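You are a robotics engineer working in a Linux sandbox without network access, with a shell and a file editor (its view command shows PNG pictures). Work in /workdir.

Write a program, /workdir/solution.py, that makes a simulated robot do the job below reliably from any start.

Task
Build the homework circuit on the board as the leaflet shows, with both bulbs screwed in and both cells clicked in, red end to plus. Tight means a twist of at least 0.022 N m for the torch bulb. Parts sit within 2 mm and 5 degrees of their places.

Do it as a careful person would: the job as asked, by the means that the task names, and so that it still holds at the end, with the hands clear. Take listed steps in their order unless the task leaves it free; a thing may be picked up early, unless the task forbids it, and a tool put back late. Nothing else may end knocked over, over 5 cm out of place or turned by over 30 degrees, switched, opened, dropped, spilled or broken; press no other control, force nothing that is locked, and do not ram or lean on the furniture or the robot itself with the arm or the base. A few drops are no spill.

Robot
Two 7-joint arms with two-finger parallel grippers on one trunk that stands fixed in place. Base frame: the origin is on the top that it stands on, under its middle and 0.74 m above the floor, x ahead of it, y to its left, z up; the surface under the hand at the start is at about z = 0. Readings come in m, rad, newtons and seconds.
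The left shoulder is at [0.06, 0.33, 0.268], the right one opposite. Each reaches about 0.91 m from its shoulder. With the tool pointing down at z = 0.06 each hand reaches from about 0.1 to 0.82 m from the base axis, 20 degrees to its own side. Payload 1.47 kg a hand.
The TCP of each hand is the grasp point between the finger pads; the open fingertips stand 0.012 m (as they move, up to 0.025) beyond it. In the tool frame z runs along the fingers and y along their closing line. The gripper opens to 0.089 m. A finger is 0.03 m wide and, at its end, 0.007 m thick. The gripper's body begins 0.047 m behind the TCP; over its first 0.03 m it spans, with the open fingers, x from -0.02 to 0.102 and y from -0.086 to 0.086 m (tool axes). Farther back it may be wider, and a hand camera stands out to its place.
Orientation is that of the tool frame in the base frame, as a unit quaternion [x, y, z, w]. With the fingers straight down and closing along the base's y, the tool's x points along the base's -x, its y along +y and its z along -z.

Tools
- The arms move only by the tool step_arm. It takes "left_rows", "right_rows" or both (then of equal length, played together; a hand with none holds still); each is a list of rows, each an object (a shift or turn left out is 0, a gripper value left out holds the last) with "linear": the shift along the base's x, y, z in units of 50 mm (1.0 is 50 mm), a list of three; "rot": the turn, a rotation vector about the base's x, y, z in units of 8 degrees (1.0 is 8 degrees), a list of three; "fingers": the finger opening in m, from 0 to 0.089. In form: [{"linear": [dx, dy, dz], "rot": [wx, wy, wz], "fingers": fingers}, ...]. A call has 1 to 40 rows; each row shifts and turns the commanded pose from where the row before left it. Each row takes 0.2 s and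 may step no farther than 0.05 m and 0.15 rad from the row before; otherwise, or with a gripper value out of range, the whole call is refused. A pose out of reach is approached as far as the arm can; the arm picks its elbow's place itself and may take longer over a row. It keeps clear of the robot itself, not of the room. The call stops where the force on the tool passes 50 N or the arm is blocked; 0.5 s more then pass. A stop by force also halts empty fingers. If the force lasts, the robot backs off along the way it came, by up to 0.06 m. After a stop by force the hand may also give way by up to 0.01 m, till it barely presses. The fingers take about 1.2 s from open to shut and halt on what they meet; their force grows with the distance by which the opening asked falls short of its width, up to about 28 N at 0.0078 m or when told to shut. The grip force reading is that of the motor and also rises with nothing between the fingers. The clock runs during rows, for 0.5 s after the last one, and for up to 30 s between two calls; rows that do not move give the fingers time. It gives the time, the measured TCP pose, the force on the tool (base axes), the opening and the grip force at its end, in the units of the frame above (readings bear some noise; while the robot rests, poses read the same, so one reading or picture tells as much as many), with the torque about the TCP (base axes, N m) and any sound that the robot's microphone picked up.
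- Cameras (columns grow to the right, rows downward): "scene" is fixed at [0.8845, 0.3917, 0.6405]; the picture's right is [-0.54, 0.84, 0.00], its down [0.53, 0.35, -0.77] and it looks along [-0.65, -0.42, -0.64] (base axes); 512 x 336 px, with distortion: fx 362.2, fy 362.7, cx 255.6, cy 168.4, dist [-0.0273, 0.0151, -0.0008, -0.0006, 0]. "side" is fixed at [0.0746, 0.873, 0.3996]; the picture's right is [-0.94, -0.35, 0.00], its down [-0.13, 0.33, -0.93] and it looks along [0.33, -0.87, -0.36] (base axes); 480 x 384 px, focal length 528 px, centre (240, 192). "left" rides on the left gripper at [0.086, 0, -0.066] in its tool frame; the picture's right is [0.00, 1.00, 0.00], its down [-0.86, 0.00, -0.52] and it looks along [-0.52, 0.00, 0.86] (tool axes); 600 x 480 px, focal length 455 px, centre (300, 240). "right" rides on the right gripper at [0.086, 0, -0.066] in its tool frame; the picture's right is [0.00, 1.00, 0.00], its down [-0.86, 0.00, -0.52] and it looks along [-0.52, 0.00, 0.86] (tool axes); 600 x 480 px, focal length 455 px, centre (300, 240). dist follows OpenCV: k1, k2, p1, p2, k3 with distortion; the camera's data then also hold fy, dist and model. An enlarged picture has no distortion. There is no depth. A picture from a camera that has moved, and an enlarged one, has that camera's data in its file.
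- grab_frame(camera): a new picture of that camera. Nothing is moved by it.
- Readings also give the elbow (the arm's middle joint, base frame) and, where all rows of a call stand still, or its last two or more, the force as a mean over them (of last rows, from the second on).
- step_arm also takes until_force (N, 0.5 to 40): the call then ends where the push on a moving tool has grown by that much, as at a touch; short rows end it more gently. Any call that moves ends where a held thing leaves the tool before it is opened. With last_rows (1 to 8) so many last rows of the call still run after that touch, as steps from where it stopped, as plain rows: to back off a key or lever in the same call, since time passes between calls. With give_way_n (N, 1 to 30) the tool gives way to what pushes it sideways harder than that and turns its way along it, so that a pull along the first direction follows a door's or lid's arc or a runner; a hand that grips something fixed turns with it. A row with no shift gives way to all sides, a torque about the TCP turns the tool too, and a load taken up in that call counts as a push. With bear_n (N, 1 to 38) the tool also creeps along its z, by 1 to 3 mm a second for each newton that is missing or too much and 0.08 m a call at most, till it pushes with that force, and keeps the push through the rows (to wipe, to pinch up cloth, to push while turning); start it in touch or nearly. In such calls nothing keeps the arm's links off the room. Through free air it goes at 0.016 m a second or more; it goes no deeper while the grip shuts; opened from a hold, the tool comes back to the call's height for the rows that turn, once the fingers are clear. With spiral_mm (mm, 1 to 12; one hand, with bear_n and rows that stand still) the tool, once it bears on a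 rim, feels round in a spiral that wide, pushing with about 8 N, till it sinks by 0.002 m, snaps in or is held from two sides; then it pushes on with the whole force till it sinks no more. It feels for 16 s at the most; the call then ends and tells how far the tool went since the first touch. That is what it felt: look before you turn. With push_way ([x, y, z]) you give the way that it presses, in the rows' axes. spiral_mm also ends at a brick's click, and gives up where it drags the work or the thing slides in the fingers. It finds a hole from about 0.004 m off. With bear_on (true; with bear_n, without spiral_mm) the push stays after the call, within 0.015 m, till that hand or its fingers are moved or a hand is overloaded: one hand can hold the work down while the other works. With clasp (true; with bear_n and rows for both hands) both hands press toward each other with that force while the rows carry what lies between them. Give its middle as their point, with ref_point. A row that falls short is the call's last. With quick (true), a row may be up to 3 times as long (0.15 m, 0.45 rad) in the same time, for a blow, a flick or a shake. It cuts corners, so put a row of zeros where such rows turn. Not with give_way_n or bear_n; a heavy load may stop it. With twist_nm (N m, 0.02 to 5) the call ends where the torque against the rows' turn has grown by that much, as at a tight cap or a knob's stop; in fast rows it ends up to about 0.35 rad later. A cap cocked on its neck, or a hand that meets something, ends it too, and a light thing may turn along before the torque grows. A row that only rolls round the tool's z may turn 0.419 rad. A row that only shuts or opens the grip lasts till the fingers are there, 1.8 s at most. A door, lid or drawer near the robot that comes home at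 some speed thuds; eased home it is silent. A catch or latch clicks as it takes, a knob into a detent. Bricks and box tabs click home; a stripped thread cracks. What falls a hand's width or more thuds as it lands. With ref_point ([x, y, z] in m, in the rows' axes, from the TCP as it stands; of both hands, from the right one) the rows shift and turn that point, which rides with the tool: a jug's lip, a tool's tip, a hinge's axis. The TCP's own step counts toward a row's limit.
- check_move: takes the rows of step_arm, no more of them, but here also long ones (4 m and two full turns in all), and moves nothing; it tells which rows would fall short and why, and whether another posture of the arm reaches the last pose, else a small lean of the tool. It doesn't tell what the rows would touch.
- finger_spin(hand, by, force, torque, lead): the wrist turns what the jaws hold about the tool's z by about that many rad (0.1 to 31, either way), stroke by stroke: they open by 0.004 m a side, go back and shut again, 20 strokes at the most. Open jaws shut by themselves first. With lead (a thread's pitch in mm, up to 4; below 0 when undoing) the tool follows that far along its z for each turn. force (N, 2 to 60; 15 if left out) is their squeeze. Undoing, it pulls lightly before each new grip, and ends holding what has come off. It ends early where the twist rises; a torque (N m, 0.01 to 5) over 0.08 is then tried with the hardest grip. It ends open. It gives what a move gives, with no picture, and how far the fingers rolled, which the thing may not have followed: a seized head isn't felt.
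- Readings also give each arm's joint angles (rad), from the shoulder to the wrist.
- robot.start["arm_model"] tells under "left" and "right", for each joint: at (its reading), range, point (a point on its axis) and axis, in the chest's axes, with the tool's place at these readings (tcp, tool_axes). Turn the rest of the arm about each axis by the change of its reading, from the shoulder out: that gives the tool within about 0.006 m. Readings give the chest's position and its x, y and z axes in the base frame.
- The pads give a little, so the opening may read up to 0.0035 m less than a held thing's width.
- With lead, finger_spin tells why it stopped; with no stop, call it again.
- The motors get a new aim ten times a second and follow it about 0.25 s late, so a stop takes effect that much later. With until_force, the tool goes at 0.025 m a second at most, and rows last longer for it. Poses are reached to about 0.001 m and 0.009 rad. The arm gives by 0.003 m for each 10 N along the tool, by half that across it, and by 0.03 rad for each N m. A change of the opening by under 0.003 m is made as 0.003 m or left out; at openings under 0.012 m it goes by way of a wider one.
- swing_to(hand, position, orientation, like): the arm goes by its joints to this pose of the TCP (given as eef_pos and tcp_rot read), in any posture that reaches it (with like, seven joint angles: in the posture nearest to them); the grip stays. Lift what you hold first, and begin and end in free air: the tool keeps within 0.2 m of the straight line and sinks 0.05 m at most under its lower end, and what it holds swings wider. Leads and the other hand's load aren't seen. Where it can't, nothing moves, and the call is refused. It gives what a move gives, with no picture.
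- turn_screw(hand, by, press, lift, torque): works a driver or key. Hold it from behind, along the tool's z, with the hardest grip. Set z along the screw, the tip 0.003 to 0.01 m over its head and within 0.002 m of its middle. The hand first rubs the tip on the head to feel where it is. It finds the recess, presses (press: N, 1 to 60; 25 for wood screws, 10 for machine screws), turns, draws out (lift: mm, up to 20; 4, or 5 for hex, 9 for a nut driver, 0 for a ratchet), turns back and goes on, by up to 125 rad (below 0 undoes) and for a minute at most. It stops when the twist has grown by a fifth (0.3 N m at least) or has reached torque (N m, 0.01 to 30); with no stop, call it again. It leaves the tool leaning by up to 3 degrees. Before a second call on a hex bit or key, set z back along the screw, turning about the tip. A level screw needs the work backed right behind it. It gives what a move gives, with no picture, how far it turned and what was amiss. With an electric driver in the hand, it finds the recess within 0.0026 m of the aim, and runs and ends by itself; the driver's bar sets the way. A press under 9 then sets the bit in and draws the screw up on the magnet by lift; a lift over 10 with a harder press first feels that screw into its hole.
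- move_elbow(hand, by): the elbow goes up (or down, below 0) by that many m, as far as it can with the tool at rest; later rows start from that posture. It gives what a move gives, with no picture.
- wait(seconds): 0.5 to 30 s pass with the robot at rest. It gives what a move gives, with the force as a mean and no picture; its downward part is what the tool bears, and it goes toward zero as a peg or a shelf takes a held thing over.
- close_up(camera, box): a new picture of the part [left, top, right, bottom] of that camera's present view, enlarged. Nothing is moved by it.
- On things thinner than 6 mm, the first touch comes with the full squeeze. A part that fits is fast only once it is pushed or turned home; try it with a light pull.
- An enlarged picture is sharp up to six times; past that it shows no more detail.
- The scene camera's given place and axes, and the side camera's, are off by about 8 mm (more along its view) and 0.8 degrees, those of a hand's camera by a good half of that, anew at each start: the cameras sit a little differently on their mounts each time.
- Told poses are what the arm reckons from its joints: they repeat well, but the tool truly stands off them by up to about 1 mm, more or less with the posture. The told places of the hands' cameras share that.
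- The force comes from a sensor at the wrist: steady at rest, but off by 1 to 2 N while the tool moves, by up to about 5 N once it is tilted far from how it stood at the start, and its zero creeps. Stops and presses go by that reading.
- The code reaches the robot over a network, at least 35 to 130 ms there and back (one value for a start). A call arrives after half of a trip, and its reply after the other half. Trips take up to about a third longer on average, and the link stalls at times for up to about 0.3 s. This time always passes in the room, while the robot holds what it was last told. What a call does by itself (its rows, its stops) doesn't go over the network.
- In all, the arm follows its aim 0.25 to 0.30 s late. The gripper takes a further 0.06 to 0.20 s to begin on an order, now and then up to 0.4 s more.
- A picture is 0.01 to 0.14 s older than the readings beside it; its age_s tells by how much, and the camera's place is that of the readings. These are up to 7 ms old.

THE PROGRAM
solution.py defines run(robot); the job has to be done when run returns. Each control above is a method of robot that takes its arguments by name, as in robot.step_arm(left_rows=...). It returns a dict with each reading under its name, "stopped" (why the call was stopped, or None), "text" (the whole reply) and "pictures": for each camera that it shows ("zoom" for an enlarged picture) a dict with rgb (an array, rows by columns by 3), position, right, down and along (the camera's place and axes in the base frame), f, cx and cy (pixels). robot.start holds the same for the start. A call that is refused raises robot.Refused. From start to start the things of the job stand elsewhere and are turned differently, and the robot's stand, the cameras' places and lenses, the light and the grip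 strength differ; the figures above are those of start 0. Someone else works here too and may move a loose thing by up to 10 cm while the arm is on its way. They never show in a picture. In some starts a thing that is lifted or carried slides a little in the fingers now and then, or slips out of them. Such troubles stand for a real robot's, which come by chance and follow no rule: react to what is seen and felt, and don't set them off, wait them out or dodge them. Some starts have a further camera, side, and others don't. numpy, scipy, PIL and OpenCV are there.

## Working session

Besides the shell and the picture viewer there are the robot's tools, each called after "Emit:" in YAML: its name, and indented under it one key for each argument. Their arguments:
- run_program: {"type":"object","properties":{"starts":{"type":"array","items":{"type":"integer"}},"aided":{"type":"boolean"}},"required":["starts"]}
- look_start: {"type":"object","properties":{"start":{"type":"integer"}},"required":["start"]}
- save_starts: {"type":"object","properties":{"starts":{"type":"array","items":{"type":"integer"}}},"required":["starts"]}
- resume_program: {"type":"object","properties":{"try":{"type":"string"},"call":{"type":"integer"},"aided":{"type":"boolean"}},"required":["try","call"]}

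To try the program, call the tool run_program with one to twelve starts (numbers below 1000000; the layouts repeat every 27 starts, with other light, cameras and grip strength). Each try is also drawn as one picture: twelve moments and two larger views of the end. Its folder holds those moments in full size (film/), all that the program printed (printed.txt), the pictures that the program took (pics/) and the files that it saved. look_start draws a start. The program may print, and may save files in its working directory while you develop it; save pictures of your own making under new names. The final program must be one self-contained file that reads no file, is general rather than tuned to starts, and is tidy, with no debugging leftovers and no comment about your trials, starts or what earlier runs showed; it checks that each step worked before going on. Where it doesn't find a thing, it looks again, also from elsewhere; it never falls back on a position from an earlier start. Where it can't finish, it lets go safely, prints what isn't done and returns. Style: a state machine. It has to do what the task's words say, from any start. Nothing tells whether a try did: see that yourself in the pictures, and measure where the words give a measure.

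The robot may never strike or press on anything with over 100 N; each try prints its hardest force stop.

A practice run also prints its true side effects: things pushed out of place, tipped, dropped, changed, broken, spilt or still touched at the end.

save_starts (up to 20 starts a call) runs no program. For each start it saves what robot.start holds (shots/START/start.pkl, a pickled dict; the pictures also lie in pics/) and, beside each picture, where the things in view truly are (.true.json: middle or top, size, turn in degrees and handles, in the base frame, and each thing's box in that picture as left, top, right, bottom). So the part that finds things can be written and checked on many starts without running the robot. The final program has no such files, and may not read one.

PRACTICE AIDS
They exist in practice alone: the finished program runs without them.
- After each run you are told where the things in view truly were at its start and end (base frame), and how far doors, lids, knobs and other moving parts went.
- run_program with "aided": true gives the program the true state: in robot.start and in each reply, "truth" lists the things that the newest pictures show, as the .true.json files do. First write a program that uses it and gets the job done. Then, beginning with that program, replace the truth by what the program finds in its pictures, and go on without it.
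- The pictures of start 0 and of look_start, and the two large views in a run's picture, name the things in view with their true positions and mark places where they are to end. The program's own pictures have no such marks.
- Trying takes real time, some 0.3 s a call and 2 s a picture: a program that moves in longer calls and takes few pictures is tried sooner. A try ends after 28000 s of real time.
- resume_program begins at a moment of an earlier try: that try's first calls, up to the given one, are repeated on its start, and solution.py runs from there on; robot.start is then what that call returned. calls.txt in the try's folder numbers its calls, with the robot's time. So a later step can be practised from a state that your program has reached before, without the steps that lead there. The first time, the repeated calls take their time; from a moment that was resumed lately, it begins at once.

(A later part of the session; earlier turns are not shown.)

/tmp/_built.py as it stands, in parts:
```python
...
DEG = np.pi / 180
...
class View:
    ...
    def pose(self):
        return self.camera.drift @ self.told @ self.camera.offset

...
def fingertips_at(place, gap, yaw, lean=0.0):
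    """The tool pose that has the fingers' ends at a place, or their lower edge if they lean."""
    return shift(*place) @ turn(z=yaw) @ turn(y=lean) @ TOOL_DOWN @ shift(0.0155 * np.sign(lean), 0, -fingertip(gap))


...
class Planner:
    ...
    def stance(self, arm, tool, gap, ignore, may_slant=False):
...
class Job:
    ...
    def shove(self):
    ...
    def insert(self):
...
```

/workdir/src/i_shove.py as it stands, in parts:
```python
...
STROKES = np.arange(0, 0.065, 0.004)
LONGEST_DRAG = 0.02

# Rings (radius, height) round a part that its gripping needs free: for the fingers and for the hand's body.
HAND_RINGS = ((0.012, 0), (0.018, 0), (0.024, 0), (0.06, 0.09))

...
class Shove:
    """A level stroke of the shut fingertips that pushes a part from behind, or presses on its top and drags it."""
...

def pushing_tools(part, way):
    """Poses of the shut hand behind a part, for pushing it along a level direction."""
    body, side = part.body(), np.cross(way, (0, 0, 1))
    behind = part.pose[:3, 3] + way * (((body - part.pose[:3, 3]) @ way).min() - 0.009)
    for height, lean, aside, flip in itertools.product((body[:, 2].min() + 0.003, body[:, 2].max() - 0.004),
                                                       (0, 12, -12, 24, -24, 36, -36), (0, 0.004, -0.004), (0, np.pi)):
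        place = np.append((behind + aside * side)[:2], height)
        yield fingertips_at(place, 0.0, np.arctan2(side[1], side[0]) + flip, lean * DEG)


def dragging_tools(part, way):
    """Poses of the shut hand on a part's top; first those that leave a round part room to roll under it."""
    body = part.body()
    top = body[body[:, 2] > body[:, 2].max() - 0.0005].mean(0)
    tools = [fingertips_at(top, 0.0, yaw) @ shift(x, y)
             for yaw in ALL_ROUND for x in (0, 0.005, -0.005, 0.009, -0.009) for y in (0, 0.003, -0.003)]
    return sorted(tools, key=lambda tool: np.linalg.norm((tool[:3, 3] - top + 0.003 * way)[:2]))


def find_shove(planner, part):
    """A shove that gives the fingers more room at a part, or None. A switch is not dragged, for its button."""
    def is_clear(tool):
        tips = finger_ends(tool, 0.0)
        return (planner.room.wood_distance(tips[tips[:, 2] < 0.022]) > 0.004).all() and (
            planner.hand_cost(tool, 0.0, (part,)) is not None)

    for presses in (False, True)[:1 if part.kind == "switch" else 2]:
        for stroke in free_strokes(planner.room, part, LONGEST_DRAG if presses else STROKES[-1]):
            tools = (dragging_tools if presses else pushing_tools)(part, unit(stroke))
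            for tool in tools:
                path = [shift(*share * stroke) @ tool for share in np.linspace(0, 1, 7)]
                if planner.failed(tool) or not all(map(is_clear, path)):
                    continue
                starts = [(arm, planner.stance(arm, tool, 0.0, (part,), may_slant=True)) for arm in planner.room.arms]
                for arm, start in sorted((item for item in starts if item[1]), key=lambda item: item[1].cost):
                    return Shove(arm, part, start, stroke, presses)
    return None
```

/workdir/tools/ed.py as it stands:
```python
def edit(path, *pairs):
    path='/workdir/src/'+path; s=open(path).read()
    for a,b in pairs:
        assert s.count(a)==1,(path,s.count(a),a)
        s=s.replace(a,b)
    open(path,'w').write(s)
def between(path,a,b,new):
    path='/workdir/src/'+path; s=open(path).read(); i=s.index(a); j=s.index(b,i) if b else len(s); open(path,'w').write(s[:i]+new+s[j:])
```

```bash
cd /workdir && cat src/j_scout.py; cat tools/debug_tail.py; cat tools/x_slip.py; cat build.sh
```

```text
# ---------------------------------------------------------------------------------------------------------------------
# Looking about
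# ---------------------------------------------------------------------------------------------------------------------

BEARINGS = np.array([0, 120, 240, 60, 180, 300]) * DEG
GIVE = (0, 0.1, -0.1, 0.2, 0.3)
SWEEPS = 4
CLOSE_REACHES = (0.004, 0.002, 0.001, 0.001)
STEADY_SPREAD = np.array([0.0003, 0.0005, 0.00003, 0.0005, 0.0005, 0.0005])
SLID_SPREAD = np.array([0.003, 0.0005, 0.002, 0.0005, 0.03, 0.0005])


class Scout:
    """Takes the hand cameras about the table and keeps the room up to date with what they show."""

    def __init__(self, robot, room):
        self.robot, self.room = robot, room
        self.board_fits, self.look_alikes, self.circles = [], [], 0

    def rough_board(self):
        """The board's rough pose from the first camera that shows it, or None."""
        for name in sorted(self.robot.start["pictures"], key=lambda name: name != "scene"):
            for picture in (self.robot.start["pictures"][name], self.robot.grab_frame(camera=name)["pictures"][name]):
                pose, score = find_board(View(picture, Camera()))
                if score > 0.45:
                    return pose
        return None

    def view(self, arm, target, eye, roll=None, give=GIVE):
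        """A view of the target from about this eye, which may give toward the arm's base, or None."""
        toward = unit((arm.chain.shoulder - target) * (1, 1, 0))
        eyes = [(eye + toward * way, 6 * abs(way)) for way in give]
        rolls = np.arange(0, 360, 30) * DEG if roll is None else roll + np.arange(-30, 31, 15) * DEG
        if not arm.aim_camera(eyes, target, rolls):
            return None
        if arm.gap < 0.08 and arm.clearance(arm.posture[None], WIDE_OPEN)[0] > 0.01:
            arm.set_fingers(WIDE_OPEN)
        return arm.look()

    def views(self, sights):
        """Views for these (target, eye), each by the nearer arm or else by the farther one."""
        def rank(target):
            return sorted(self.room.arms, key=lambda arm: np.linalg.norm(arm.chain.shoulder - target))

        taken = []
        for target, eye in sorted(sights, key=lambda sight: rank(sight[0])[0] is not self.room.busy):
            view = next(filter(None, (self.view(arm, target, eye) for arm in rank(target))), None)
            taken += [view] if view else []
        return taken

    def board_views(self, arm, distance, height, fit, give):
        """Fits of the board in up to three views that are turned well apart."""
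        middle, fits = self.room.board[:3, 3], []
        for bearing in BEARINGS:
            view = len(fits) < 3 and self.view(arm, middle, beside(middle, bearing, distance, height), bearing, give)
            fits += filter(None, [view and fit(view)])
        return fits

    def recalibrate(self):
        self.room.board = calibrate(self.board_fits)
        for arm in self.room.arms:
            arm.allow_for_drift()

    def calibrate_from_afar(self):
        self.board_fits = []
        for arm in self.room.arms:
            fits = self.board_views(arm, 0.1, 0.46, lambda view: sight_board(view, self.room.board), GIVE)
            if len(fits) < 2:
                raise Trouble(f"the {arm.hand} camera did not see the board well enough")
            self.board_fits += fits
        self.recalibrate()
        return [fit.edges[0].view for fit in self.board_fits]

    def calibrate_closely(self):
        for arm in sorted(self.room.arms, key=lambda arm: arm is not self.room.busy):
            self.board_fits += self.board_views(arm, 0.1, 0.17, self.board_in, (0,))
        self.recalibrate()

    def board_in(self, view, held=()):
        """The board's fit in a close view, or None if too little of it shows."""
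        hiders = [box for part in [*self.room.parts, *held] for box in part.boxes()]
        fit = fit_board(view, self.room.board, [0.002] * 3 + [0.005] * 3, CLOSE_REACHES, hiders)
        return fit if fit.share > 0.6 else None

    def sweep(self, round_):
        """Views that cover the table about the board, from other places in each round."""
        middle, odd = self.room.board[1, 3], round_ % 2
        columns = middle + (np.arange(5 - odd) - 2 + odd / 2) * 0.22
        rows = (0.12, 0.42) if odd else (0.1, 0.32, 0.53)
        targets = [np.array([x, y, 0]) for index, y in enumerate(columns) for x in rows[::(-1) ** index]]
        sights = [(target, beside(target, 2.0 * round_, 0.05 * round_, 0.5)) for target in targets]
        if round_ == 0:
            sights += [(np.array([0.5, y, 0]), np.array([0.72, y, 0.48])) for y in columns[1:-1]]
        return self.views(sights)

    def circle(self, place, distance=0.1, height=0.3):
        """Views of one place from all round, from other sides each time."""
        self.circles += 1
        return self.views([(place, beside(place, bearing + 0.8 * self.circles, distance, height))
                           for bearing in BEARINGS[:3]])

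    def missing(self):
        return NEEDED - Counter(part.kind for part in self.room.parts)

    def hiders(self, part=None):
        """The boxes of the cradles' ends and of the parts other than this one."""
        return ([box for other in self.room.parts if other is not part for box in other.boxes()]
                + [box.moved(self.room.board) for box in CRADLE_WALLS])

    def confirmed(self, part, views):
        """A part that was found lying anyhow, as close views from the side show it, or None if they show none."""
        close, hiders = self.circle(part.pose[:3, 3], 0.13, 0.2), self.hiders(part)
        views = close + [view for view in views if view.shows(view.project(part.pose[:3, 3]), 15)][:3]
        fit = fit_rolled(part.kind, views, part.pose, hiders)
        sure, _, seen = seen_part(part.kind, fit, hiders)
        if sure > 0.6 and (len(close) < 2 or sureness(part.kind, fit, hiders)[:len(close)].max() > 0.6):
            return seen
        self.look_alikes += part.boxes()
        return None

    def add_parts(self, views, tumbled, strict=True):
        """Puts the missing parts that these views show into the room, and tells whether all are there now."""
        for level, kind in itertools.product((0.0, 0.014), self.missing()):
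            fit_at = fit_tumbled if tumbled and kind != "bulb" else fit_lying
            least = 0.85 if strict and kind == "bulb" else 0.65
            known = self.hiders() + self.look_alikes
            found = find_parts(kind, self.missing()[kind], views, known, level, fit_at, least)
            self.room.parts += filter(None, [self.confirmed(part, views) if tumbled else part for part in found])
        return not self.missing()

    def complete(self, views, first_round, tumbled):
        """Adds to the views till they show every part."""
        self.look_alikes = []
        for round_ in range(first_round, SWEEPS):
            if self.add_parts(views, tumbled, strict=round_ < 2):
                return True
            views += self.sweep(round_)
        return self.add_parts(views, tumbled=True, strict=False)

    def part_in(self, view, part, pose, spread):
        """A part's pose as a close view shows it, or None if it is not about at the pose."""
        hiders = self.hiders(part)
        fit = fit_part(part.kind, [view], pose, spread, CLOSE_REACHES, hiders)
        return fit.pose if sureness(part.kind, fit, hiders)[0] > 0.55 else None

    def height_in(self, slot, views):
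        """How far above its final pose the views show a slot's part, or None if they show none in the slot."""
        heights = []
        for view in views:
            fit = self.board_in(view)
            seat = (fit.pose if fit else self.room.board) @ slot.pose
            spread = np.append(abs(seat[:3, :3].T) @ (0.0003, 0.0003, 0.004), [0.005] * 3)
            pose = self.part_in(view, slot.part or Part(slot.kind, seat), shift(z=slot.entry / 2) @ seat, spread)
            if pose is not None and np.linalg.norm((pose - seat)[:2, 3]) < 0.002:
                heights.append((pose - seat)[2, 3])
        return np.median(heights) if heights else None


def hold_in(view, kind, hold):
    """A held part's pose in the tool frame. The pads keep it in their plane, but it may have slid and pitched."""
    steady = fit_part(kind, [view], view.tool @ hold, STEADY_SPREAD, (0.002, 0.001))
    spread = np.append(SLID_SPREAD[0], STEADY_SPREAD[1:]) if kind == "bulb" else SLID_SPREAD
    slid = fit_part(kind, [view], view.tool @ hold, spread, (0.008, 0.005, 0.002, 0.001))
    return inverse(view.tool) @ (slid if slid.hits()[0] > 1.15 * steady.hits()[0] + 3 else steady).pose




# ---- DEBUG ----
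import zlib as _z, pickle as _pk, time as _tm, os as _os
_KIND={'blue link':'link','red switch block':'switch','green resistor block':'resistor','yellow bulb holder':'holder','red-tipped cell':'cell','torch bulb':'bulb'}
class _Spy:
    def __init__(s,robot):
        s.r=robot; s.start=robot.start; s.Refused=robot.Refused; s.n=0; s.job=None; s.state=''; s.log=open('log.txt','w',buffering=1); s.t0=_tm.time(); s.truth=None; s.pics=0
        _os.makedirs('rec',exist_ok=True); _pk.dump(dict(robot.start),open('rec/start.pkl','wb'))
    def say(s,*a): print(*a,file=s.log)
    def __getattr__(s,name):
        def f(**k):
            s.n+=1
            try: r=getattr(s.r,name)(**k)
            except s.Refused as e:
                s.say(s.n,name,'REFUSED',e,{a:np.round(b,3).tolist() for a,b in k.items() if a in('position','like')},'from',s.job.arm.posture.tolist(),'self',_selfroom(s.job.arm,k['like']) if 'like' in k else '')
                s.n-=1; raise
            j=s.job
            if name=='check_move': s.say(s.n,name,r['text'][:20],r['text'][-150:]); return r
            if name in('grab_frame','close_up'):
                s.truth=r.get('truth'); s.pics+=1
                m=j.move
                _pk.dump(dict(n=s.n,state=s.state,cam=k['camera'],pic=list(r['pictures'].values())[0],truth=s.truth,hold=j.hold,board=j.room.board,
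                    cams={a.hand:(a.camera.offset,a.camera.gains,a.camera.mount.copy(),a.camera.drift) for a in j.arms},gaps={a.hand:a.gap for a in j.arms},tools={a.hand:a.tool for a in j.arms},aims={a.hand:a.aim for a in j.arms},postures={a.hand:a.posture for a in j.arms},
                    parts=[(p.kind,p.pose) for p in j.room.parts],part=m and (m.part.kind,m.part.pose),goal=m and m.goal,grip=m and tuple(vars(m.grip).values())),open('rec/%04d.pkl'%s.n,'wb'))
                s.say(s.n,name,k['camera'])
            else:
                h=k.get('hand') or ('left' if 'left_rows' in k else 'right')
                o={a:b for a,b in k.items() if a not in('hand','position','orientation','like','left_rows','right_rows')}
                heard=[l for l in r['text'].split('\n') if l.startswith('heard') or 'since the first' in l or 'rolled' in l or 'strokes' in l]
                if name=='swing_to':
                    sr=_selfroom(j.arm,k['like']); dq=abs(r[h+'_joint angles']-np.array(k['like'])).max()
                    if min(sr)<0.018 or dq>0.1: s.say(s.n,'swing',h[0],np.round(k['position'],3),'self',sr,'dq %.2f'%dq)
                if name not in('swing_to','wait') or r['stopped'] or heard:
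                    s.say(s.n,name,h[0],len(k.get(h+'_rows',())),o or '',np.round(r[h+'_eef_pos'],4).tolist(),'F',np.round(r[h+'_contact_force'],1).tolist(),'gap',r[h+'_finger_gap'],r[h+'_gripper_force'],r['stopped'] or '',*heard)
            return r
        return f
def _selfroom(arm,q):
    c,r=arm.chain.balls(np.array([q]),hand_balls(arm.gap)); c=c[0]
    d=np.linalg.norm(c[LOWER_ARM,None]-c[UPPER_ARM],axis=-1)-r[LOWER_ARM,None]-r[UPPER_ARM]
    return [round(float(x),3) for x in (arm.room.fixed_clearance(c[8:],r[8:]).min(),d.min())]
def print(*a,**k):
    import builtins
    if 'file' not in k: _spy.say('>>',*a)
    builtins.print(*a,**k)
def _true(kind,near):
    t=_spy.truth
    c=[x for x in (t or []) if _KIND.get(x['name'])==kind]
    return min(c,key=lambda x:np.linalg.norm(np.array(x['centre'])-near),default=None)
def _wrap_state(name):
    g=getattr(Job,name)
    def f(self):
        _spy.state=name; m=self.move
        _spy.say('==',name,'t=%.0f'%(_tm.time()-_spy.t0),*([m.part.kind,m.arm.hand,m.grip,'slot' if m.slot else 'TABLE','cost %.1f'%m.cost,np.round(m.part.pose[:3,3],3),'->',np.round(m.goal[:3,3],3)] if name=='approach' else []))
        if name=='choose' and not _os.path.exists('rec/room.pkl'): _dump_room(self)
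        return g(self)
    f.__name__=name; setattr(Job,name,f)
for _n in 'get_bearings survey choose approach search grasp carry lay_down align insert check screw recover finish inspect put_aside press make_room let_down'.split():
    if hasattr(Job,_n): _wrap_state(_n)
_fp=fit_part
def fit_part(kind,views,pose,*a,**k):
    fit=_fp(kind,views,pose,*a,**k)
    if _spy.state not in('survey','search','inspect'):
        d=inverse(pose)@fit.pose; t=_true(kind,fit.pose[:3,3])
        _spy.say('   part',kind,'hits %d/%d sure %.2f'%(fit.hits()[0],fit.edges[0].sought,sureness(kind,fit,*a[2:3])[0]),'moved',np.round(d[:3,3]*1000,1),np.round(rotation_vector(d)/DEG,1),*(['err',np.round((fit.pose[:3,3]-t['centre']+(0,0,{'switch':.0055,'resistor':.0033,'holder':.005}.get(kind,0)))*1000,1),'yaw %.1f/%s'%(heading(fit.pose)/DEG,t['yaw'])] if t else []))
    return fit
_fb=fit_board
def fit_board(view,pose,*a,**k):
    fit=_fb(view,pose,*a,**k); d=inverse(pose)@fit.pose
    if _spy.state not in('inspect',): _spy.say('   board share %.2f n %d'%(fit.share,fit.edges[0].sought),'moved',np.round(d[:3,3]*1000,1),np.round(rotation_vector(d)/DEG,2))
    return fit
_cal=calibrate
def calibrate(fits):
    b=_cal(fits); _spy.say('   calibrated',np.round(b[:3,3],4),round(heading(b)/DEG,2),[(np.round(a.camera.offset[:3,3]*1000,1),np.round(rotation_vector(a.camera.offset)/DEG,2),np.round(a.camera.drift[:2,3]*1000,1)) for a in _spy.job.arms],np.round([np.median(abs(f.edges[0].misses(b))) for f in fits],1)); return b
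def _dump_room(job): _pk.dump(dict(heights=job.room.heights,to_wood=job.room.to_wood,votes=_z.compress(_pk.dumps((job.room.free,job.room.blocked,job.room.lighter)),1),origin=job.room.origin,board=job.room.board,parts=[(p.kind,p.pose) for p in job.room.parts],rests=[a.rest for a in job.arms]),open('rec/room.pkl','wb'))
_hi=Scout.height_in
def _height_in(self,slot,views):
    h=_hi(self,slot,views); _spy.say('   height',slot.kind,h and round(h*1000,1)); return h
Scout.height_in=_height_in
def run(robot):
    global _spy
    _spy=_Spy(robot)
    if _RESUME:
        base='/workdir/runs/%s/rec/'%_RESUME[0]; ld=lambda f:_pk.load(open(base+f,'rb')); _spy.start=ld('start.pkl'); _pk.dump(_spy.start,open('rec/start.pkl','wb'))
    job=_spy.job=Job(_spy)
    if _RESUME:
        r=ld('room.pkl'); d=ld('%04d.pkl'%_RESUME[1]); room=job.room; room.expect(r['board']); room.heights=r['heights']; room.to_wood=r['to_wood']; room.measure()
        if 'votes' in r: room.free,room.blocked,room.lighter=_pk.loads(_z.decompress(r['votes']))
        room.origin=r['origin']
        room.parts=[Part(*p) for p in d['parts']]; job.surveyed=True; _spy.n=_RESUME[2]
        for a,q in zip(job.arms,r['rests']):
            a.rest=q; a.reply=robot.start if a.hand+'_eef_pos' in robot.start else robot.wait(seconds=0.5); a.aim=a.tool; a.camera=Camera(*d["cams"][a.hand],readings=20*(len(d["cams"][a.hand])>2)); a.allow_for_drift()
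            if abs(a.posture-q).max()>0.1: room.busy=a
        for sl in job.slots:
            for p in room.parts:
                if p.kind==sl.kind and np.linalg.norm(p.pose[:3,3]-(room.board@sl.pose)[:3,3])<0.006: sl.part=p; sl.done=True
        job.get_bearings=_START(job) if '_START' in globals() else job.choose
    try: job.run()
    finally:
        _dump_room(job)
    print('real %.0f s, %d calls, %d pictures'%(_tm.time()-_spy.t0,_spy.n,_spy.pics))
# practice scenario: let parts fall while they are carried, and recover for real
_rng=None; _count=Counter()
def _carry(self,_old=Job.carry):
    global _rng
    _rng=_rng or np.random.default_rng(int(self.room.board[0,3]*1e7)%100000)
    kind=self.move.part.kind; arm=self.arm
    if self.misses==0 and self.setbacks<3 and sum(_count.values())<5 and _count[self.slot]==0 and _rng.random()<{'link':0.25}.get(kind,0.35):
        _count[self.slot]+=1
        nodes=arm.route(self.move.place.hover); s=min(_rng.uniform(0.3,1.15),1)*(len(nodes)-1); i=min(int(s),len(nodes)-2)
        arm.travel(nodes[i]+(nodes[i+1]-nodes[i])*(s-i))
        _spy.say('FALL',kind,np.round((arm.tool@self.hold)[:3,3],3))
        arm.set_fingers(arm.gap+0.012); arm.set_fingers(0.006)
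        raise Trouble('forced fall')
    return _old(self)
_carry.__name__='carry'; Job.carry=_carry
import builtins as _b
def print(*a,**k):
    if 'file' in k: _b.print(*a,**k)
    else:
        _spy.say('>>',*a)
        if str(a[0]).startswith(('not ','giving','real')): _b.print(*a)
#!/bin/sh
# build.sh [debug [RUN RECNUMBER CALL | - - -] [extra.py]]
cd /workdir; cat src/[a-y]_*.py > solution.py
if [ "$1" = debug ]; then cat tools/debug_tail.py >> solution.py
 if [ -n "$2" ] && [ "$2" != - ]; then echo "_RESUME=('$2',$3,$4)" >> solution.py; else echo "_RESUME=None" >> solution.py; fi
 [ -n "$5" ] && cat $5 >> solution.py
fi
python -c "import ast;ast.parse(open('solution.py').read())"; wc -l solution.py
```

```bash
cd /workdir && cat src/k_job.py
```

```text
# ---------------------------------------------------------------------------------------------------------------------
# The job
# ---------------------------------------------------------------------------------------------------------------------

START_HEIGHT = 0.36
ABOVE_SEAT = 0.015
TOUCH = 4.0
SHOVE_FORCE = 8.0
HARD_PICK = 9.0
CELL_PUSHES = (20.0, 40.0)
BULB_TWIST = 0.06
BULB_PITCH_MM = 1.8
MOST_SETBACKS = 14


class Job:
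    """A state machine: each state is a method that returns the next state, or raises Trouble to get to recover."""

    def __init__(self, robot):
        self.room = Room()
        self.arms = [Arm(robot, hand, self.room) for hand in ("left", "right")]
        self.scout = Scout(robot, self.room)
        self.planner = Planner(self.room)
        self.slots = circuit()
        self.slot = self.move = self.hold = self.seat = self.last_seen = None
        self.surveyed = False
        self.setbacks = self.misses = self.inspections = 0

    def run(self):
        state = self.get_bearings
        while state:
            try:
                state = state()
            except Trouble as trouble:
                print(f"{state.__name__}: {trouble}")
                self.setbacks += 1
                state = self.recover if self.setbacks < 2 * MOST_SETBACKS else None
        for slot in self.slots:
            if not slot.done:
                print(f"not done: {slot}")

    @property
    def arm(self):
        return self.room.busy

    def loose(self):
        placed = [slot.part for slot in self.slots]
        return [part for part in self.room.parts if part not in placed]

    def clearing(self, part):
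        """A move that takes a part out of the way, or None."""
        slot = next(slot for slot in self.slots if slot.kind == part.kind and not slot.part)
        return self.planner.relocation(part, slot)[0]

    def or_shove(self, move, parts):
        """The move, or a shove of one of the parts if there is no move or only a hard one."""
        if move and move.pick.cost < HARD_PICK:
            return move
        return next(filter(None, (find_shove(self.planner, part) for part in parts)), move)

    def next_move(self):
        """A move that takes up what has fallen onto the board, or else one toward filling the slot, or None."""
        strays = [part for part in self.loose() if self.room.on_board(part)]
        for part in strays:
            move = self.planner.plan([part], self.slot) if part.kind == self.slot.kind else self.clearing(part)
            move = self.or_shove(move, [part])
            if move:
                return move
        parts = [part for part in self.loose() if part.kind == self.slot.kind and part not in strays]
        return self.or_shove(self.planner.plan(parts, self.slot), parts)

    def lose(self, part):
        """Forgets where a part is, and begins the search for it there."""
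        if part in self.room.parts:
            self.room.parts.remove(part)
        if self.slot.part is part:
            self.slot.part = None
        self.last_seen = part.pose[:3, 3] * (1, 1, 0)
        self.setbacks += 1
        return self.search

    def holds(self):
        return self.arm.gap > self.move.grip.least_width(self.move.part) - 0.004

    def let_go(self, pose):
        arm, part = self.arm, self.move.part
        arm.set_fingers(self.move.grip.opening(part))
        part.pose, self.hold, arm.load = pose, None, NO_LOAD
        self.room.parts.append(part)
        arm.back_off(self.move.place.way)

    def above_seat(self):
        return (self.arm.tool @ self.hold)[2, 3] - self.seat[2, 3]

    def sits(self, slot, views, above=0.0):
        """Whether the views show a part in the slot, no higher than this above its final pose."""
        height = self.scout.height_in(slot, views)
        return height is not None and height < above + 0.0025

    def hover_over(self, place, gap, yaws):
        """Takes the fingers straight above a place on the slot's part, and gives the tool pose at that place."""
        found = self.planner.from_above(place, gap, yaws, self.slot.part)
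        if found is None:
            raise Trouble(f"no hand gets to {self.slot} from above")
        arm, stance = found
        arm.set_fingers(gap)
        with self.planner.attempt(stance.tool):
            arm.travel(stance.hover)
        return stance.tool

    # States: finding out what is where

    def get_bearings(self):
        for arm in self.arms:
            aside = 0.08 * np.sign(arm.chain.shoulder[1]) * (self.setbacks > 0)
            if not arm.line(shift(y=aside, z=max(START_HEIGHT - arm.tool[2, 3], 0)) @ arm.aim, stride=0.03):
                raise Trouble(f"the {arm.hand} arm did not rise")
            arm.rest = arm.posture
        board = self.scout.rough_board()
        if board is None:
            raise Trouble("no camera shows the board")
        self.room.expect(board)
        for arm in self.arms:
            arm.find_rest()
        return self.survey

    def survey(self):
        views = self.scout.calibrate_from_afar() + self.scout.sweep(0)
        self.room.carve(views)
        self.scout.calibrate_closely()
        self.scout.complete(views, 1, tumbled=False)
        self.room.expect(self.room.board)
        self.room.carve(views)
        self.surveyed, self.setbacks = True, 0
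        return self.choose

    def search(self):
        slot, views = self.slot, self.scout.circle(self.last_seen)
        if slot.part is None and slot.kind in self.scout.missing() and self.sits(slot, views, slot.entry):
            slot.part = Part(slot.kind, shift(z=slot.entry) @ self.room.board @ slot.pose)
            self.room.parts.append(slot.part)
        if not self.scout.complete(views, 0, tumbled=True):
            print(f"not found: {', '.join(self.scout.missing())}")
            self.setbacks += 4
        return self.choose

    def choose(self):
        waiting = [slot for slot in self.slots if not slot.done]
        if self.setbacks >= MOST_SETBACKS:
            print("giving up after too many setbacks in a row")
            return self.finish
        if not waiting:
            return self.inspect
        for self.slot in (slot for slot in waiting if slot.step == waiting[0].step):
            if self.slot.part:
                return self.fasten()
            self.move = self.next_move()
            if self.move:
                return self.shove if isinstance(self.move, Shove) else self.approach
        return self.make_room

    def make_room(self):
        """Takes a neighbour away from a part that no hand gets at, or else looks at that place afresh."""
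        print(f"there is no way yet to fill {self.slot}")
        self.setbacks += 1
        wanted = [part for part in self.loose() if part.kind == self.slot.kind]
        for part, other in itertools.product(wanted, self.loose()):
            if other is not part and np.linalg.norm((other.pose - part.pose)[:3, 3]) < 0.07:
                self.move = self.clearing(other)
                if self.move:
                    return self.approach
        if wanted:
            self.room.carve(self.scout.circle(wanted[0].pose[:3, 3], 0.06))
            return self.choose if self.setbacks % 3 else self.lose(wanted[0])
        self.last_seen = self.room.board[:3, 3]
        return self.search

    # States: moving a part

    def shove(self):
        arm, start, presses = self.move.arm, self.move.start, self.move.presses
        arm.set_fingers(0.0)
        self.planner.failures.append(start.tool)
        arm.travel(start.hover)
        if arm.lower(shift(z=0.004) @ start.tool, TOUCH):
            if not arm.lower(shift(z=-0.004 * presses) @ start.tool, TOUCH, stride=0.001) and presses:
                arm.lift(-0.001)
            arm.lower(shift(*self.move.stroke) @ arm.aim, SHOVE_FORCE, stride=0.002)
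        arm.back_off(start.way)
        return self.lose(self.move.part)

    def approach(self):
        arm, part, grip = self.move.arm, self.move.part, self.move.grip
        arm.set_fingers(grip.opening(part))
        with self.planner.attempt(self.move.pick.tool):
            arm.travel(self.move.pick.hover)
        spread = level_spread(part.pose) if part.lies_flat() else level_spread(part.pose, 0.004, 0.0005, 0.005)
        pose = self.scout.part_in(arm.look(), part, part.pose, spread)
        if pose is None:
            print(f"the {part.kind} is not where it was")
            self.planner.failures.append(self.move.pick.tool)
            return self.lose(part)
        part.pose = pose
        if self.planner.stance(arm, grip.tool(part), grip.opening(part), (part,), may_slant=True) is None:
            raise Trouble(f"there is no room for the fingers at the {part.kind}")
        return self.grasp

    def grasp(self):
        arm, part, grip = self.arm, self.move.part, self.move.grip
        tool, way = grip.tool(part), self.move.pick.way
        down = arm.line(shift(*way) @ tool, stride=0.005) and arm.lower(tool, TOUCH)
        if not down and close_to(arm.tool, tool, 0.0015, 3 * DEG):
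            down = arm.lift(0.0007)
        if down:
            arm.set_fingers(grip.least_width(part) - (0.006 if part.kind == "bulb" else 0.012))
        if not (down and self.holds() and arm.gap < grip.width(part) + 0.001):
            print(f"the fingers did not get hold of the {part.kind}")
            self.planner.failures.append(tool)
            arm.set_fingers(grip.opening(part))
            arm.back_off(way)
            return self.lose(part)
        self.hold = inverse(tool) @ part.pose
        self.hold[[0, 2], 3] = (inverse(arm.look().tool) @ part.pose)[[0, 2], 3]
        self.room.parts.remove(part)
        arm.load, self.misses = covering_balls(part.kind, self.hold), 0
        if not (arm.back_off(way) and self.holds()):
            raise Trouble(f"the {part.kind} did not come up with the hand: {arm.reply['stopped']}")
        return self.carry

    def carry(self):
        self.arm.travel(self.move.place.hover)
        if not self.holds():
            raise Trouble(f"the {self.move.part.kind} has left the fingers")
        return self.align if self.move.slot else self.lay_down

    def lay_down(self):
        arm, part = self.arm, self.move.part
        tool = self.move.goal @ inverse(self.hold)
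        if arm.lower(shift(z=0.01) @ tool, TOUCH):
            arm.lower(shift(z=-0.004) @ tool, TOUCH, stride=0.001)
        if not self.holds() or arm.tool[2, 3] > tool[2, 3] + 0.012:
            raise Trouble(f"the {part.kind} did not get down to the table")
        self.let_go(self.move.goal)
        if self.move.grip.askew or not part.lies_flat():
            return self.lose(part)
        self.setbacks += 1
        return self.choose

    def align(self):
        arm, kind, gripped = self.arm, self.move.part.kind, self.hold
        on_board = inverse(self.room.board) @ self.move.goal
        for height in (ABOVE_SEAT + 0.005, ABOVE_SEAT):
            view = arm.look()
            self.hold = hold_in(view, kind, gripped)
            fit = self.scout.board_in(view, [Part(kind, view.tool @ self.hold)])
            self.seat = (fit.pose if fit else self.room.board) @ on_board
            goal = shift(z=height + self.slot.entry) @ self.seat @ inverse(self.hold)
            if not arm.lower(goal if height > ABOVE_SEAT else goal @ inverse(view.tool) @ arm.aim, TOUCH):
                raise Trouble(f"the {kind} did not get above its place: {arm.reply['stopped']}")
        return self.insert

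    def insert(self):
        arm, part, slot = self.arm, self.move.part, self.slot
        arm.lower(shift(z=-ABOVE_SEAT - 0.003) @ arm.aim, TOUCH, stride=0.001)
        if self.holds() and self.above_seat() > slot.entry + 0.002:
            arm.step([{}] * 3, bear_n=6, spiral_mm=4 + self.misses, push_way=[0, 0, -1])
            arm.aim = arm.tool
            if slot.entry and self.above_seat() < slot.entry - 0.003:
                raise Trouble(f"the {part.kind} went down beside its place")
        if not self.holds() or self.above_seat() > slot.entry + 0.002:
            raise Trouble(f"the {part.kind} did not go into its place")
        slot.part = part
        self.let_go(shift(z=slot.entry) @ self.move.goal)
        return self.fasten()

    # States: making a part fast and checking it

    def fasten(self):
        return {"cell": self.press, "bulb": self.screw}.get(self.slot.kind, self.check)

    def press(self):
        cell, seat = self.slot.part, self.room.board @ self.slot.pose
        tool = self.hover_over(seat[:3, 3] + (0, 0, CELL_RADIUS), 0.0, heading(seat) + np.array([0, np.pi]))
        arm = self.arm
        if arm.lower(shift(z=self.slot.entry + 0.005) @ tool, TOUCH):
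            for push in CELL_PUSHES:
                arm.lower(shift(z=-0.016) @ tool, push, stride=0.001)
                if "snap" in arm.reply["text"]:
                    break
        height = (arm.tool - tool)[2, 3]
        arm.lift(HOVER - height)
        arm.set_fingers(0.03)
        if abs(height) > self.slot.entry / 2:
            print("the cell did not click in")
            return self.lose(cell)
        cell.pose = seat
        return self.check

    def screw(self):
        bulb, seat = self.slot.part, self.room.board @ self.slot.pose
        tool = self.hover_over(bulb.pose[:3, 3] - (0, 0, 0.004), 2 * (GLASS_RADIUS + FINGER_ROOM),
                               np.arange(0, 360, 20) * DEG)
        arm = self.arm
        if not arm.lower(tool, TOUCH):
            print("the fingers did not get round the bulb")
            arm.rise()
            return self.lose(bulb)
        stopped = None
        for _ in range(2):
            stopped = stopped or arm.call("finger_spin", hand=arm.hand, by=16, force=20, torque=BULB_TWIST,
                                          lead=BULB_PITCH_MM)
        arm.aim = arm.tool
        arm.lift(HOVER)
        if "twist" not in (stopped or ""):
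            print(f"the bulb did not get tight: {stopped}")
            return self.lose(bulb)
        bulb.pose = seat
        return self.check

    def check(self):
        slot = self.slot
        if self.sits(slot, [self.arm.look()]) or self.sits(slot, self.scout.circle(slot.part.pose[:3, 3])):
            slot.done, self.setbacks = True, 0
            return self.choose
        print(f"{slot} does not sit right")
        return self.lose(slot.part)

    def inspect(self):
        """Looks the whole circuit over, and takes up again what is no longer in its place."""
        self.inspections += 1
        views = self.scout.circle(self.room.board[:3, 3])
        for slot in self.slots:
            slot.done = self.sits(slot, views)
        return self.finish if self.inspections > 2 or all(slot.done for slot in self.slots) else self.choose

    # States: mishaps and the end

    def recover(self):
        if not self.surveyed:
            self.room.busy = None
            return self.get_bearings if self.setbacks < 4 else None
        if self.hold is None:
            if self.arm:
                self.arm.rise()
            return self.choose
        arm, part = self.arm, self.move.part
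        if not self.holds():
            print(f"the {part.kind} has slipped out of the fingers")
            part.pose, self.hold, arm.load = arm.tool @ self.hold, None, NO_LOAD
            arm.rise()
            return self.lose(part)
        arm.lift(0.03 * (arm.tool[2, 3] < AMONG_PARTS))
        self.misses += 1
        return self.carry if self.misses < 2 else self.put_aside if self.misses < 6 else self.let_down

    def put_aside(self):
        """Takes a held part to a free spot, or else back to where it came from, to be gripped anew."""
        move = self.move
        self.planner.failures.append(move.place.tool)
        back = Move(move.arm, move.part, move.grip, move.pick, move.part.pose, move.pick)
        picks = [(move.arm, move.grip, move.pick)]
        self.move = self.planner.by_way_of_table(move.part, self.slot, picks, move.part.laying())[0] or back
        return self.carry

    def let_down(self):
        """Sets a held part down below the hand, when it can be taken nowhere else."""
        self.arm.lower(shift(z=-self.arm.tool[2, 3]) @ self.arm.aim, TOUCH, stride=0.01)
        self.let_go(self.arm.tool @ self.hold)
        return self.lose(self.move.part)

    def finish(self):
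        for arm in self.arms:
            arm.park()


def run(robot):
    Job(robot).run()
```

```bash
cd /workdir && cat tools/dev.py | head -80; cat tools/ed.py; cat tools/planall.py; ls runs | tail -20; ls /tmp/*.py 2>/dev/null | tail -30
```

```text
import glob, pickle, time, json, os, sys
_src=''.join(open(f).read() for f in sorted(glob.glob('/workdir/src/[a-y]_*.py')))
open('/tmp/_built.py','w').write(_src)
exec(compile(_src,'/tmp/_built.py','exec'))
np.set_printoptions(precision=3,suppress=True,linewidth=200)
def start_of(st): return pickle.load(open(f'/workdir/shots/{st}/start.pkl','rb'))
def sheet(ims,cols,path='/workdir/viz/a.png',scale=1):
    h=max(i.shape[0] for i in ims); w=max(i.shape[1] for i in ims); rows=-(-len(ims)//cols)
    out=np.zeros((rows*h,cols*w,3),np.uint8)
    for k,i in enumerate(ims):
        if i.ndim==2: i=np.dstack([i]*3)
        out[k//cols*h:k//cols*h+i.shape[0],k%cols*w:k%cols*w+i.shape[1]]=np.clip(i,0,255)
    if scale!=1: out=cv2.resize(out,None,fx=scale,fy=scale,interpolation=cv2.INTER_AREA if scale<1 else cv2.INTER_NEAREST)
    cv2.imwrite(path,out[:,:,::-1])
SURV=[f for f in sorted(glob.glob('/workdir/runs/01[2-9]_*/survey.pkl'))]
def load_survey(f,cal=True):
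    d=pickle.load(open(f,'rb')); cams={'left':Camera(),'right':Camera()}
    d['views']=[View(r['pic'],cams[r['hand']],r['gap']) for r in d['rec']]; d['cams']=cams; d['name']=f.split('/')[-2]
    tr={}
    for r in d['rec']:
        t=r['truth']
        for x in (t if isinstance(t,list) else t['things'] if t else []): tr[x['name'],tuple(x['centre'])]=x
    d['truth']=list(tr.values())
    if cal:
        c=f.replace('survey.pkl','cal.pkl')
        if os.path.exists(c) and cal!='redo':
            d['board'],o=pickle.load(open(c,'rb'))
            for h in cams: cams[h].offset,cams[h].gains=o[h]
        else:
            o=calibrate(d['views'],d['B']); d['board']=o[0] if isinstance(o,tuple) else o; d['found']=o
            pickle.dump((d['board'],{h:(cams[h].offset,cams[h].gains) for h in cams}),open(c,'wb'))
    return d
KIND={'blue link':'link','red switch block':'switch','green resistor block':'resistor','yellow bulb holder':'holder','red-tipped cell':'cell','torch bulb':'bulb'}
def truth_pose(t):
    k=KIND[t['name']]; c=np.array(t['centre'],float)
    if k in('cell','bulb'): return shift(*c)@turn(z=t['yaw']*DEG)
    return shift(c[0],c[1],c[2]-t['size'][2]/2+0.008)@turn(z=t['yaw']*DEG)
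def draw_fit(fit,i=0,size=360,pad=0.25,pts=None):
    e=fit.edges[i]; v=e.view; p=v.project(apply(fit.pose,e.points if pts is None else pts))
    if not len(p): p=v.project(fit.pose[None,:3,3])+[[-30,-30],[30,30]]
    c=(p.min(0)+p.max(0))/2; r=np.ptp(p,axis=0).max()*(0.5+pad)+3; k=size/(2*r)
    im=cv2.warpAffine(v.rgb,np.array([[k,0,-(c[0]-r)*k],[0,k,-(c[1]-r)*k]]),(size,size),flags=cv2.INTER_CUBIC)
    im=(255*(im/255)**0.7).astype(np.uint8)
    p=v.project(apply(fit.pose,e.points)); m=e.misses(fit.pose)
    for a,n,mm in zip(p,e.normals,m):
        A=((a-c+r)*k*16).astype(int); Bq=((a-n*mm-c+r)*k*16).astype(int)
        cv2.line(im,tuple(A),tuple(Bq),(255,0,255),1,cv2.LINE_AA,4); cv2.circle(im,tuple(A),16,(0,255,0) if abs(mm)<1.3 else (255,255,255),-1,cv2.LINE_AA,4)
    cv2.putText(im,'%.2f'%fit.share,(2,14),0,0.5,(255,255,0),1)
    return im
class FakeRobot:
    class Refused(Exception): pass
    def __init__(s,start): s.start=start
def draw_room(room,k=2):
    h=room.heights; im=cv2.applyColorMap(np.clip(h/0.3*235+20,0,255).astype(np.uint8),cv2.COLORMAP_TURBO)[:,:,::-1]*(h>0)[...,None]
    im[(room.to_wood==0)&(h==0)]=(110,90,70); im=cv2.resize(im,None,fx=k,fy=k,interpolation=cv2.INTER_NEAREST)
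    px=lambda P:(((P[:,:2]-room.origin)/CELL_SIZE+.5)*k)[:,::-1].round().astype(np.int32)
    for b in room.board_boxes()+[b for p in room.parts for b in p.boxes()[:2]]: cv2.polylines(im,[cv2.convexHull(px(b.corners()))],True,(255,255,255),1)
    for c,r,t in room.columns(): cv2.circle(im,tuple(px(c[None])[0]),int(r/CELL_SIZE*k),(255,255,255),1)
    return np.ascontiguousarray(im[::-1,::-1])
def room_of(f):
    d=load_survey(f); room=Room(); rb=FakeRobot(d['start']); arms=[Arm(rb,h,room) for h in ('left','right')]
    room.expect(d['board']); room.parts=[Part(*a) for a in pickle.load(open(f.replace('survey.pkl','parts.pkl'),'rb'))][:13]
    room.carve(d['views']); return d,room
def rec(run,n):
    d=pickle.load(open(f'/workdir/runs/{run}/rec/{n:04d}.pkl','rb')); h=d['cam']
    d['view']=View(d['pic'],Camera(*d['cams'][h]),d['gaps'][h]) if h in d['cams'] else View(d['pic'],Camera()); return d
def recs(run,*states):
    out=[]
    for f in sorted(glob.glob(f'/workdir/runs/{run}/rec/0*.pkl')):
        d=rec(run,int(f[-8:-4]))
        if not states or d['state'] in states: out.append(d)
    return out
def crop(view,centre,r,size=400,gamma=0.7):
    c=view.project(np.asarray(centre)); k=size/(2*r)
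    im=cv2.warpAffine(view.rgb,np.array([[k,0,-(c[0]-r)*k],[0,k,-(c[1]-r)*k]]),(size,size),flags=cv2.INTER_CUBIC)
    return (255*(im/255)**gamma).astype(np.uint8),(lambda P:(view.project(P)-c+r)*k)
def room_at(run,n=None):
    r=pickle.load(open(f'/workdir/runs/{run}/rec/room.pkl','rb')); st=pickle.load(open(f'/workdir/runs/{run}/rec/start.pkl','rb'))
    room=Room(); rb=FakeRobot(st); arms=[Arm(rb,h,room) for h in ('left','right')]
    room.expect(r['board']); room.origin=r['origin']; room.places=room.origin+np.moveaxis(np.mgrid[:275,:400],0,-1)*CELL_SIZE; room.heights=r['heights']; room.to_wood=r['to_wood']; room.measure()
def edit(path, *pairs):
    path='/workdir/src/'+path; s=open(path).read()
    for a,b in pairs:
        assert s.count(a)==1,(path,s.count(a),a)
        s=s.replace(a,b)
    open(path,'w').write(s)
def between(path,a,b,new):
    path='/workdir/src/'+path; s=open(path).read(); i=s.index(a); j=s.index(b,i) if b else len(s); open(path,'w').write(s[:i]+new+s[j:])
import sys; sys.path.insert(0,'/workdir/tools')
from dev import *
def show(m): return 'NONE' if m is None else '%s%s(%d,%d,%.0f%s)%.1f'%('' if m.slot else 'T:',m.arm.hand[0],m.grip.yaw,m.grip.lean,m.grip.offset*1000,'s'*m.grip.shallow,m.cost)
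for run in sys.argv[1:]:
    n=recs(run,'approach')[0]['n']; room=room_at(run,n); P=Planner(room); slots=circuit(); t=time.time(); o=[]
    for sl in slots:
        for k in range(4):
            loose=[p for p in room.parts if p.kind==sl.kind and p not in [s.part for s in slots]]
            t1=time.time(); m=P.plan(loose,sl)
            if m is None or not m.slot or m.cost>3: o.append(sl.kind[:4]+' '+show(m)+('' if time.time()-t1<5 else '[%.0fs]'%(time.time()-t1)))
            if m is None: break
            m.part.pose=m.goal
            if m.slot: sl.part=m.part; break
    print(run,'%.0fs'%(time.time()-t),'; '.join(o),flush=True)
026_start36
026_start38
026_start39
026_start53
027_start43
027_start44
027_start46
027_start47
027_start48
027_start51
028_start55
028_start56
028_start57
028_start58
028_start59
028_start60
028_start64
028_start68
028_start69
028_start74
/tmp/p.py
/tmp/s.py
/tmp/t.py
/tmp/t1.py
/tmp/t10.py
/tmp/t11.py
/tmp/t12.py
/tmp/t13.py
/tmp/t14.py
/tmp/t15.py
/tmp/t16.py
/tmp/t17.py
/tmp/t18.py
/tmp/t19.py
/tmp/t2.py
/tmp/t20.py
/tmp/t21.py
/tmp/t22.py
/tmp/t3.py
/tmp/t4.py
/tmp/t5.py
/tmp/t6.py
/tmp/t7.py
/tmp/t8.py
/tmp/t9.py
/tmp/v.py
/tmp/w.py
/tmp/x1.py
/tmp/x2.py
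/tmp/x3.py
```

```bash
cd /workdir && sed -n 80,120p tools/dev.py; ls -t /tmp/*.py | head -5; cat $(ls -t /tmp/*.py | grep -v _built | head -1); echo ------; cat $(ls -t /tmp/*.py | grep -v _built | sed -n 2p)
```

```text
    room.expect(r['board']); room.origin=r['origin']; room.places=room.origin+np.moveaxis(np.mgrid[:275,:400],0,-1)*CELL_SIZE; room.heights=r['heights']; room.to_wood=r['to_wood']; room.measure()
    if 'votes' in r:
        import zlib; room.free,room.blocked,room.lighter=pickle.loads(zlib.decompress(r['votes']))
    room.parts=[Part(*p) for p in (r['parts'] if n is None else rec(run,n)['parts'])]
    for a,q in zip(arms,r['rests']): a.rest=q; a.reply=dict(a.reply); a.reply[a.hand+'_joint angles']=q
    return room

def surveys(extra=()):
    """(name, views, truth) for all surveys at hand"""
    for f in SURV:
        if '013' in f:
            d=load_survey(f); yield d['name'],d['views'],d['truth']
    for run in extra:
        R=[r for r in recs(run,'survey')]; cams=recs(run,'approach')[0]['cams']; cams={h:Camera(*c) for h,c in cams.items()}
        V=[View(r['pic'],cams[r['cam']],r['gaps'][r['cam']]) for r in R]; tr={}
        for r in R:
            for x in r['truth'] or []: tr[x['name'],tuple(x['centre'])]=x
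        yield run,[v for v in V if v.eye[2]>0.3],list(tr.values())
def falls():
    for f in sorted(glob.glob('/workdir/runs/026_*/rec/falls.pkl')):
        run=f.split('/')[-3]; ns=[int(x[-8:-4]) for x in sorted(glob.glob(f'/workdir/runs/{run}/rec/0*.pkl'))]
        for k,d in enumerate(pickle.load(open(f,'rb'))):
            n0,n1,n2=d['n']; d['run']=run; d['name']='%s.%d'%(run[9:],k)
            d['wide']=[rec(run,n) for n in ns if n0<n<=n1]; d['close']=[rec(run,n) for n in ns if n1<n<=n2]
            yield d
def resurvey(run,*more):
    A=recs(run,'approach')[0]; cams={h:Camera(*c) for h,c in A['cams'].items()}
    V=[View(r['pic'],cams[r['cam']],r['gaps'][r['cam']]) for r in recs(run,'survey')]; V=[v for v in V if v.eye[2]>.3]
    room=room_at(run); room.parts=[Part(*p) for p in A['parts']]; room.expect(room.board); room.carve(V)
    if more: room.carve([r['view'] for r in recs(run,*more)])
    return room
/tmp/_built.py
/tmp/p.py
/tmp/e.py
/tmp/w.py
/tmp/v.py
import sys; sys.path.insert(0,'tools')
from dev import *
for run,more in (('028_start74',()),('028_start74',('make_room',)),('027_start47',())):
  room=resurvey(run,*more); P=Planner(room)
  part=[p for p in room.parts if p.kind=='bulb' and p.pose[1,3]<-0.25][0]
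  print(run,part.pose[:3,3],find_shove(P,part) is not None)
  for stroke in [s for s in free_strokes(room,part,.064) if s[0]>.05]:
    out=[]
    for tool in pushing_tools(part,unit(stroke)):
        balls=hand_balls(0.0); r=balls[:,3]; v=[]; w=[]
        for s in np.linspace(0,1,7):
            t=shift(*s*stroke)@tool; c=apply(t,balls[:,:3]); cl=room.clearance(c,r,(part,)); tips=finger_ends(t,0.0)
            v.append((cl[r<.015].min(),cl[r>.015].min(),room.wood_distance(tips[tips[:,2]<.022]).min())); w.append((cl.min(),s,balls[cl.argmin()],c[cl.argmin()]))
        v=np.array(v).min(0); out.append(((v-(.0008,.004,.004)).min(),v*1000,tool[:3,3]-part.pose[:3,3],tool[:3,2],tool[:3,0],min(w,key=lambda x:x[0])[1:]))
    out.sort(key=lambda x:-x[0]); print(stroke)
    for o in out[:2]: print('   ',*o[1:])
------
import sys; sys.path.insert(0,'tools')
from ed import *
edit('g_room.py',
('''    wood &= (richer > -0.17) & ((richer < 0.06) | (brighter < 1.35))
''','''    wood &= (richer > -0.17) & ((richer < 0.06) | (brighter < 1.35))
    wood |= ndimage.binary_opening((abs(hue - 32) < 8) & (abs(richer + 0.08) < 0.09) & (brighter > 1.6), iterations=2)
'''))
edit('i_shove.py',("(0, 18, -18, 30, -30)","(0, 12, -12, 24, -24, 36, -36)"))
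```

```bash
cd /workdir && cat > /tmp/e.py <<'EOF'
import sys; sys.path.insert(0,'tools')
from ed import *
between('i_shove.py','def pushing_tools','def dragging_tools','''def pushing_tools(part, way):
    """Poses of the shut hand behind a part, for pushing it along a level direction."""
    body, side = part.body(), np.cross(way, (0, 0, 1))
    behind = part.pose[:3, 3] + way * (((body - part.pose[:3, 3]) @ way).min() - 0.009)
    heights = body[:, 2].min() + 0.003, body[:, 2].max() - 0.004
    for height, lean, aside, flip in itertools.product(heights, PUSH_LEANS, PUSH_ASIDES, (0, np.pi)):
        place = np.append((behind + aside * side)[:2], height)
        yield fingertips_at(place, 0.0, np.arctan2(side[1], side[0]) + flip, lean * DEG)


''')
edit('i_shove.py',('LONGEST_DRAG = 0.02\n','''LONGEST_DRAG = 0.02
PUSH_LEANS = (0, 12, -12, 24, -24, 30, -30, 36, -36)
PUSH_ASIDES = (0, 0.004, -0.004, 0.007, -0.007, 0.01, -0.01)
'''),
('''                starts = [(arm, planner.stance(arm, tool, 0.0, (part,), may_slant=True)) for arm in planner.room.arms]
                for arm, start in sorted((item for item in starts if item[1]), key=lambda item: item[1].cost):
                    return Shove(arm, part, start, stroke, presses)
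''','''                shoves = [Shove(arm, part, start, stroke, presses) for arm in planner.room.arms
                          for start in [planner.stance(arm, tool, 0.0, (part,), may_slant=True)] if start]
                if shoves:
                    return min(shoves, key=lambda shove: shove.start.cost)
'''))
EOF
python /tmp/e.py; time python /tmp/p.py
```

```text
028_start74 [ 0.44  -0.308  0.007] True
[0.058 0.016 0.   ]
    [ 1.681  3.922 15.729] [-0.02   0.004  0.033] [ 0.129 -0.483 -0.866] [-0.224  0.837 -0.5  ] (np.float64(0.0), array([-0.013, -0.004,  0.022,  0.004]), array([ 0.422, -0.326,  0.028]))
    [0.126 7.756 5.626] [-0.019  0.001  0.024] [ 0.105 -0.393 -0.914] [-0.236  0.882 -0.407] (np.float64(0.0), array([-0.013, -0.004,  0.022,  0.004]), array([ 0.423, -0.327,  0.017]))
[0.06 0.   0.  ]
    [ 2.443 16.259 15.511] [-0.019  0.006  0.033] [ 0.    -0.407 -0.914] [-0.     0.914 -0.407] (np.float64(0.6666666666666666), array([-0.013, -0.004,  0.022,  0.004]), array([ 0.458, -0.322,  0.025]))
    [1.951 7.756 7.609] [-0.019  0.006  0.024] [ 0.    -0.407 -0.914] [-0.     0.914 -0.407] (np.float64(0.6666666666666666), array([-0.013, -0.004,  0.022,  0.004]), array([ 0.458, -0.322,  0.017]))
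028_start74 [ 0.44  -0.308  0.007] True
[0.058 0.016 0.   ]
    [ 1.681  3.922 15.729] [-0.02   0.004  0.033] [ 0.129 -0.483 -0.866] [-0.224  0.837 -0.5  ] (np.float64(0.0), array([-0.013, -0.004,  0.022,  0.004]), array([ 0.422, -0.326,  0.028]))
    [0.126 7.756 5.626] [-0.019  0.001  0.024] [ 0.105 -0.393 -0.914] [-0.236  0.882 -0.407] (np.float64(0.0), array([-0.013, -0.004,  0.022,  0.004]), array([ 0.423, -0.327,  0.017]))
[0.06 0.   0.  ]
    [ 2.443 16.259 15.511] [-0.019  0.006  0.033] [ 0.    -0.407 -0.914] [-0.     0.914 -0.407] (np.float64(0.6666666666666666), array([-0.013, -0.004,  0.022,  0.004]), array([ 0.458, -0.322,  0.025]))
    [1.951 7.756 7.609] [-0.019  0.006  0.024] [ 0.    -0.407 -0.914] [-0.     0.914 -0.407] (np.float64(0.6666666666666666), array([-0.013, -0.004,  0.022,  0.004]), array([ 0.458, -0.322,  0.017]))
027_start47 [ 0.441 -0.306  0.007] True
[0.058 0.016 0.   ]
    [0.806 7.756 6.306] [-0.019  0.001  0.024] [ 0.105 -0.393 -0.914] [-0.236  0.882 -0.407] (np.float64(0.0), array([-0.013, -0.004,  0.022,  0.004]), array([ 0.423, -0.326,  0.017]))
    [ 0.806 16.259 17.31 ] [-0.019  0.001  0.033] [ 0.105 -0.393 -0.914] [-0.236  0.882 -0.407] (np.float64(0.0), array([-0.013, -0.004,  0.022,  0.004]), array([ 0.423, -0.326,  0.025]))
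[0.06 0.   0.  ]
    [ 2.928 16.259 18.78 ] [-0.019  0.006  0.033] [ 0.    -0.407 -0.914] [-0.     0.914 -0.407] (np.float64(0.6666666666666666), array([-0.013, -0.004,  0.022,  0.004]), array([ 0.458, -0.321,  0.025]))
    [2.474 7.756 7.534] [-0.019  0.006  0.024] [ 0.    -0.407 -0.914] [-0.     0.914 -0.407] (np.float64(0.6666666666666666), array([-0.013, -0.004,  0.022,  0.004]), array([ 0.458, -0.321,  0.017]))
real	0m15.609s
user	0m16.671s
sys	0m1.075s
```

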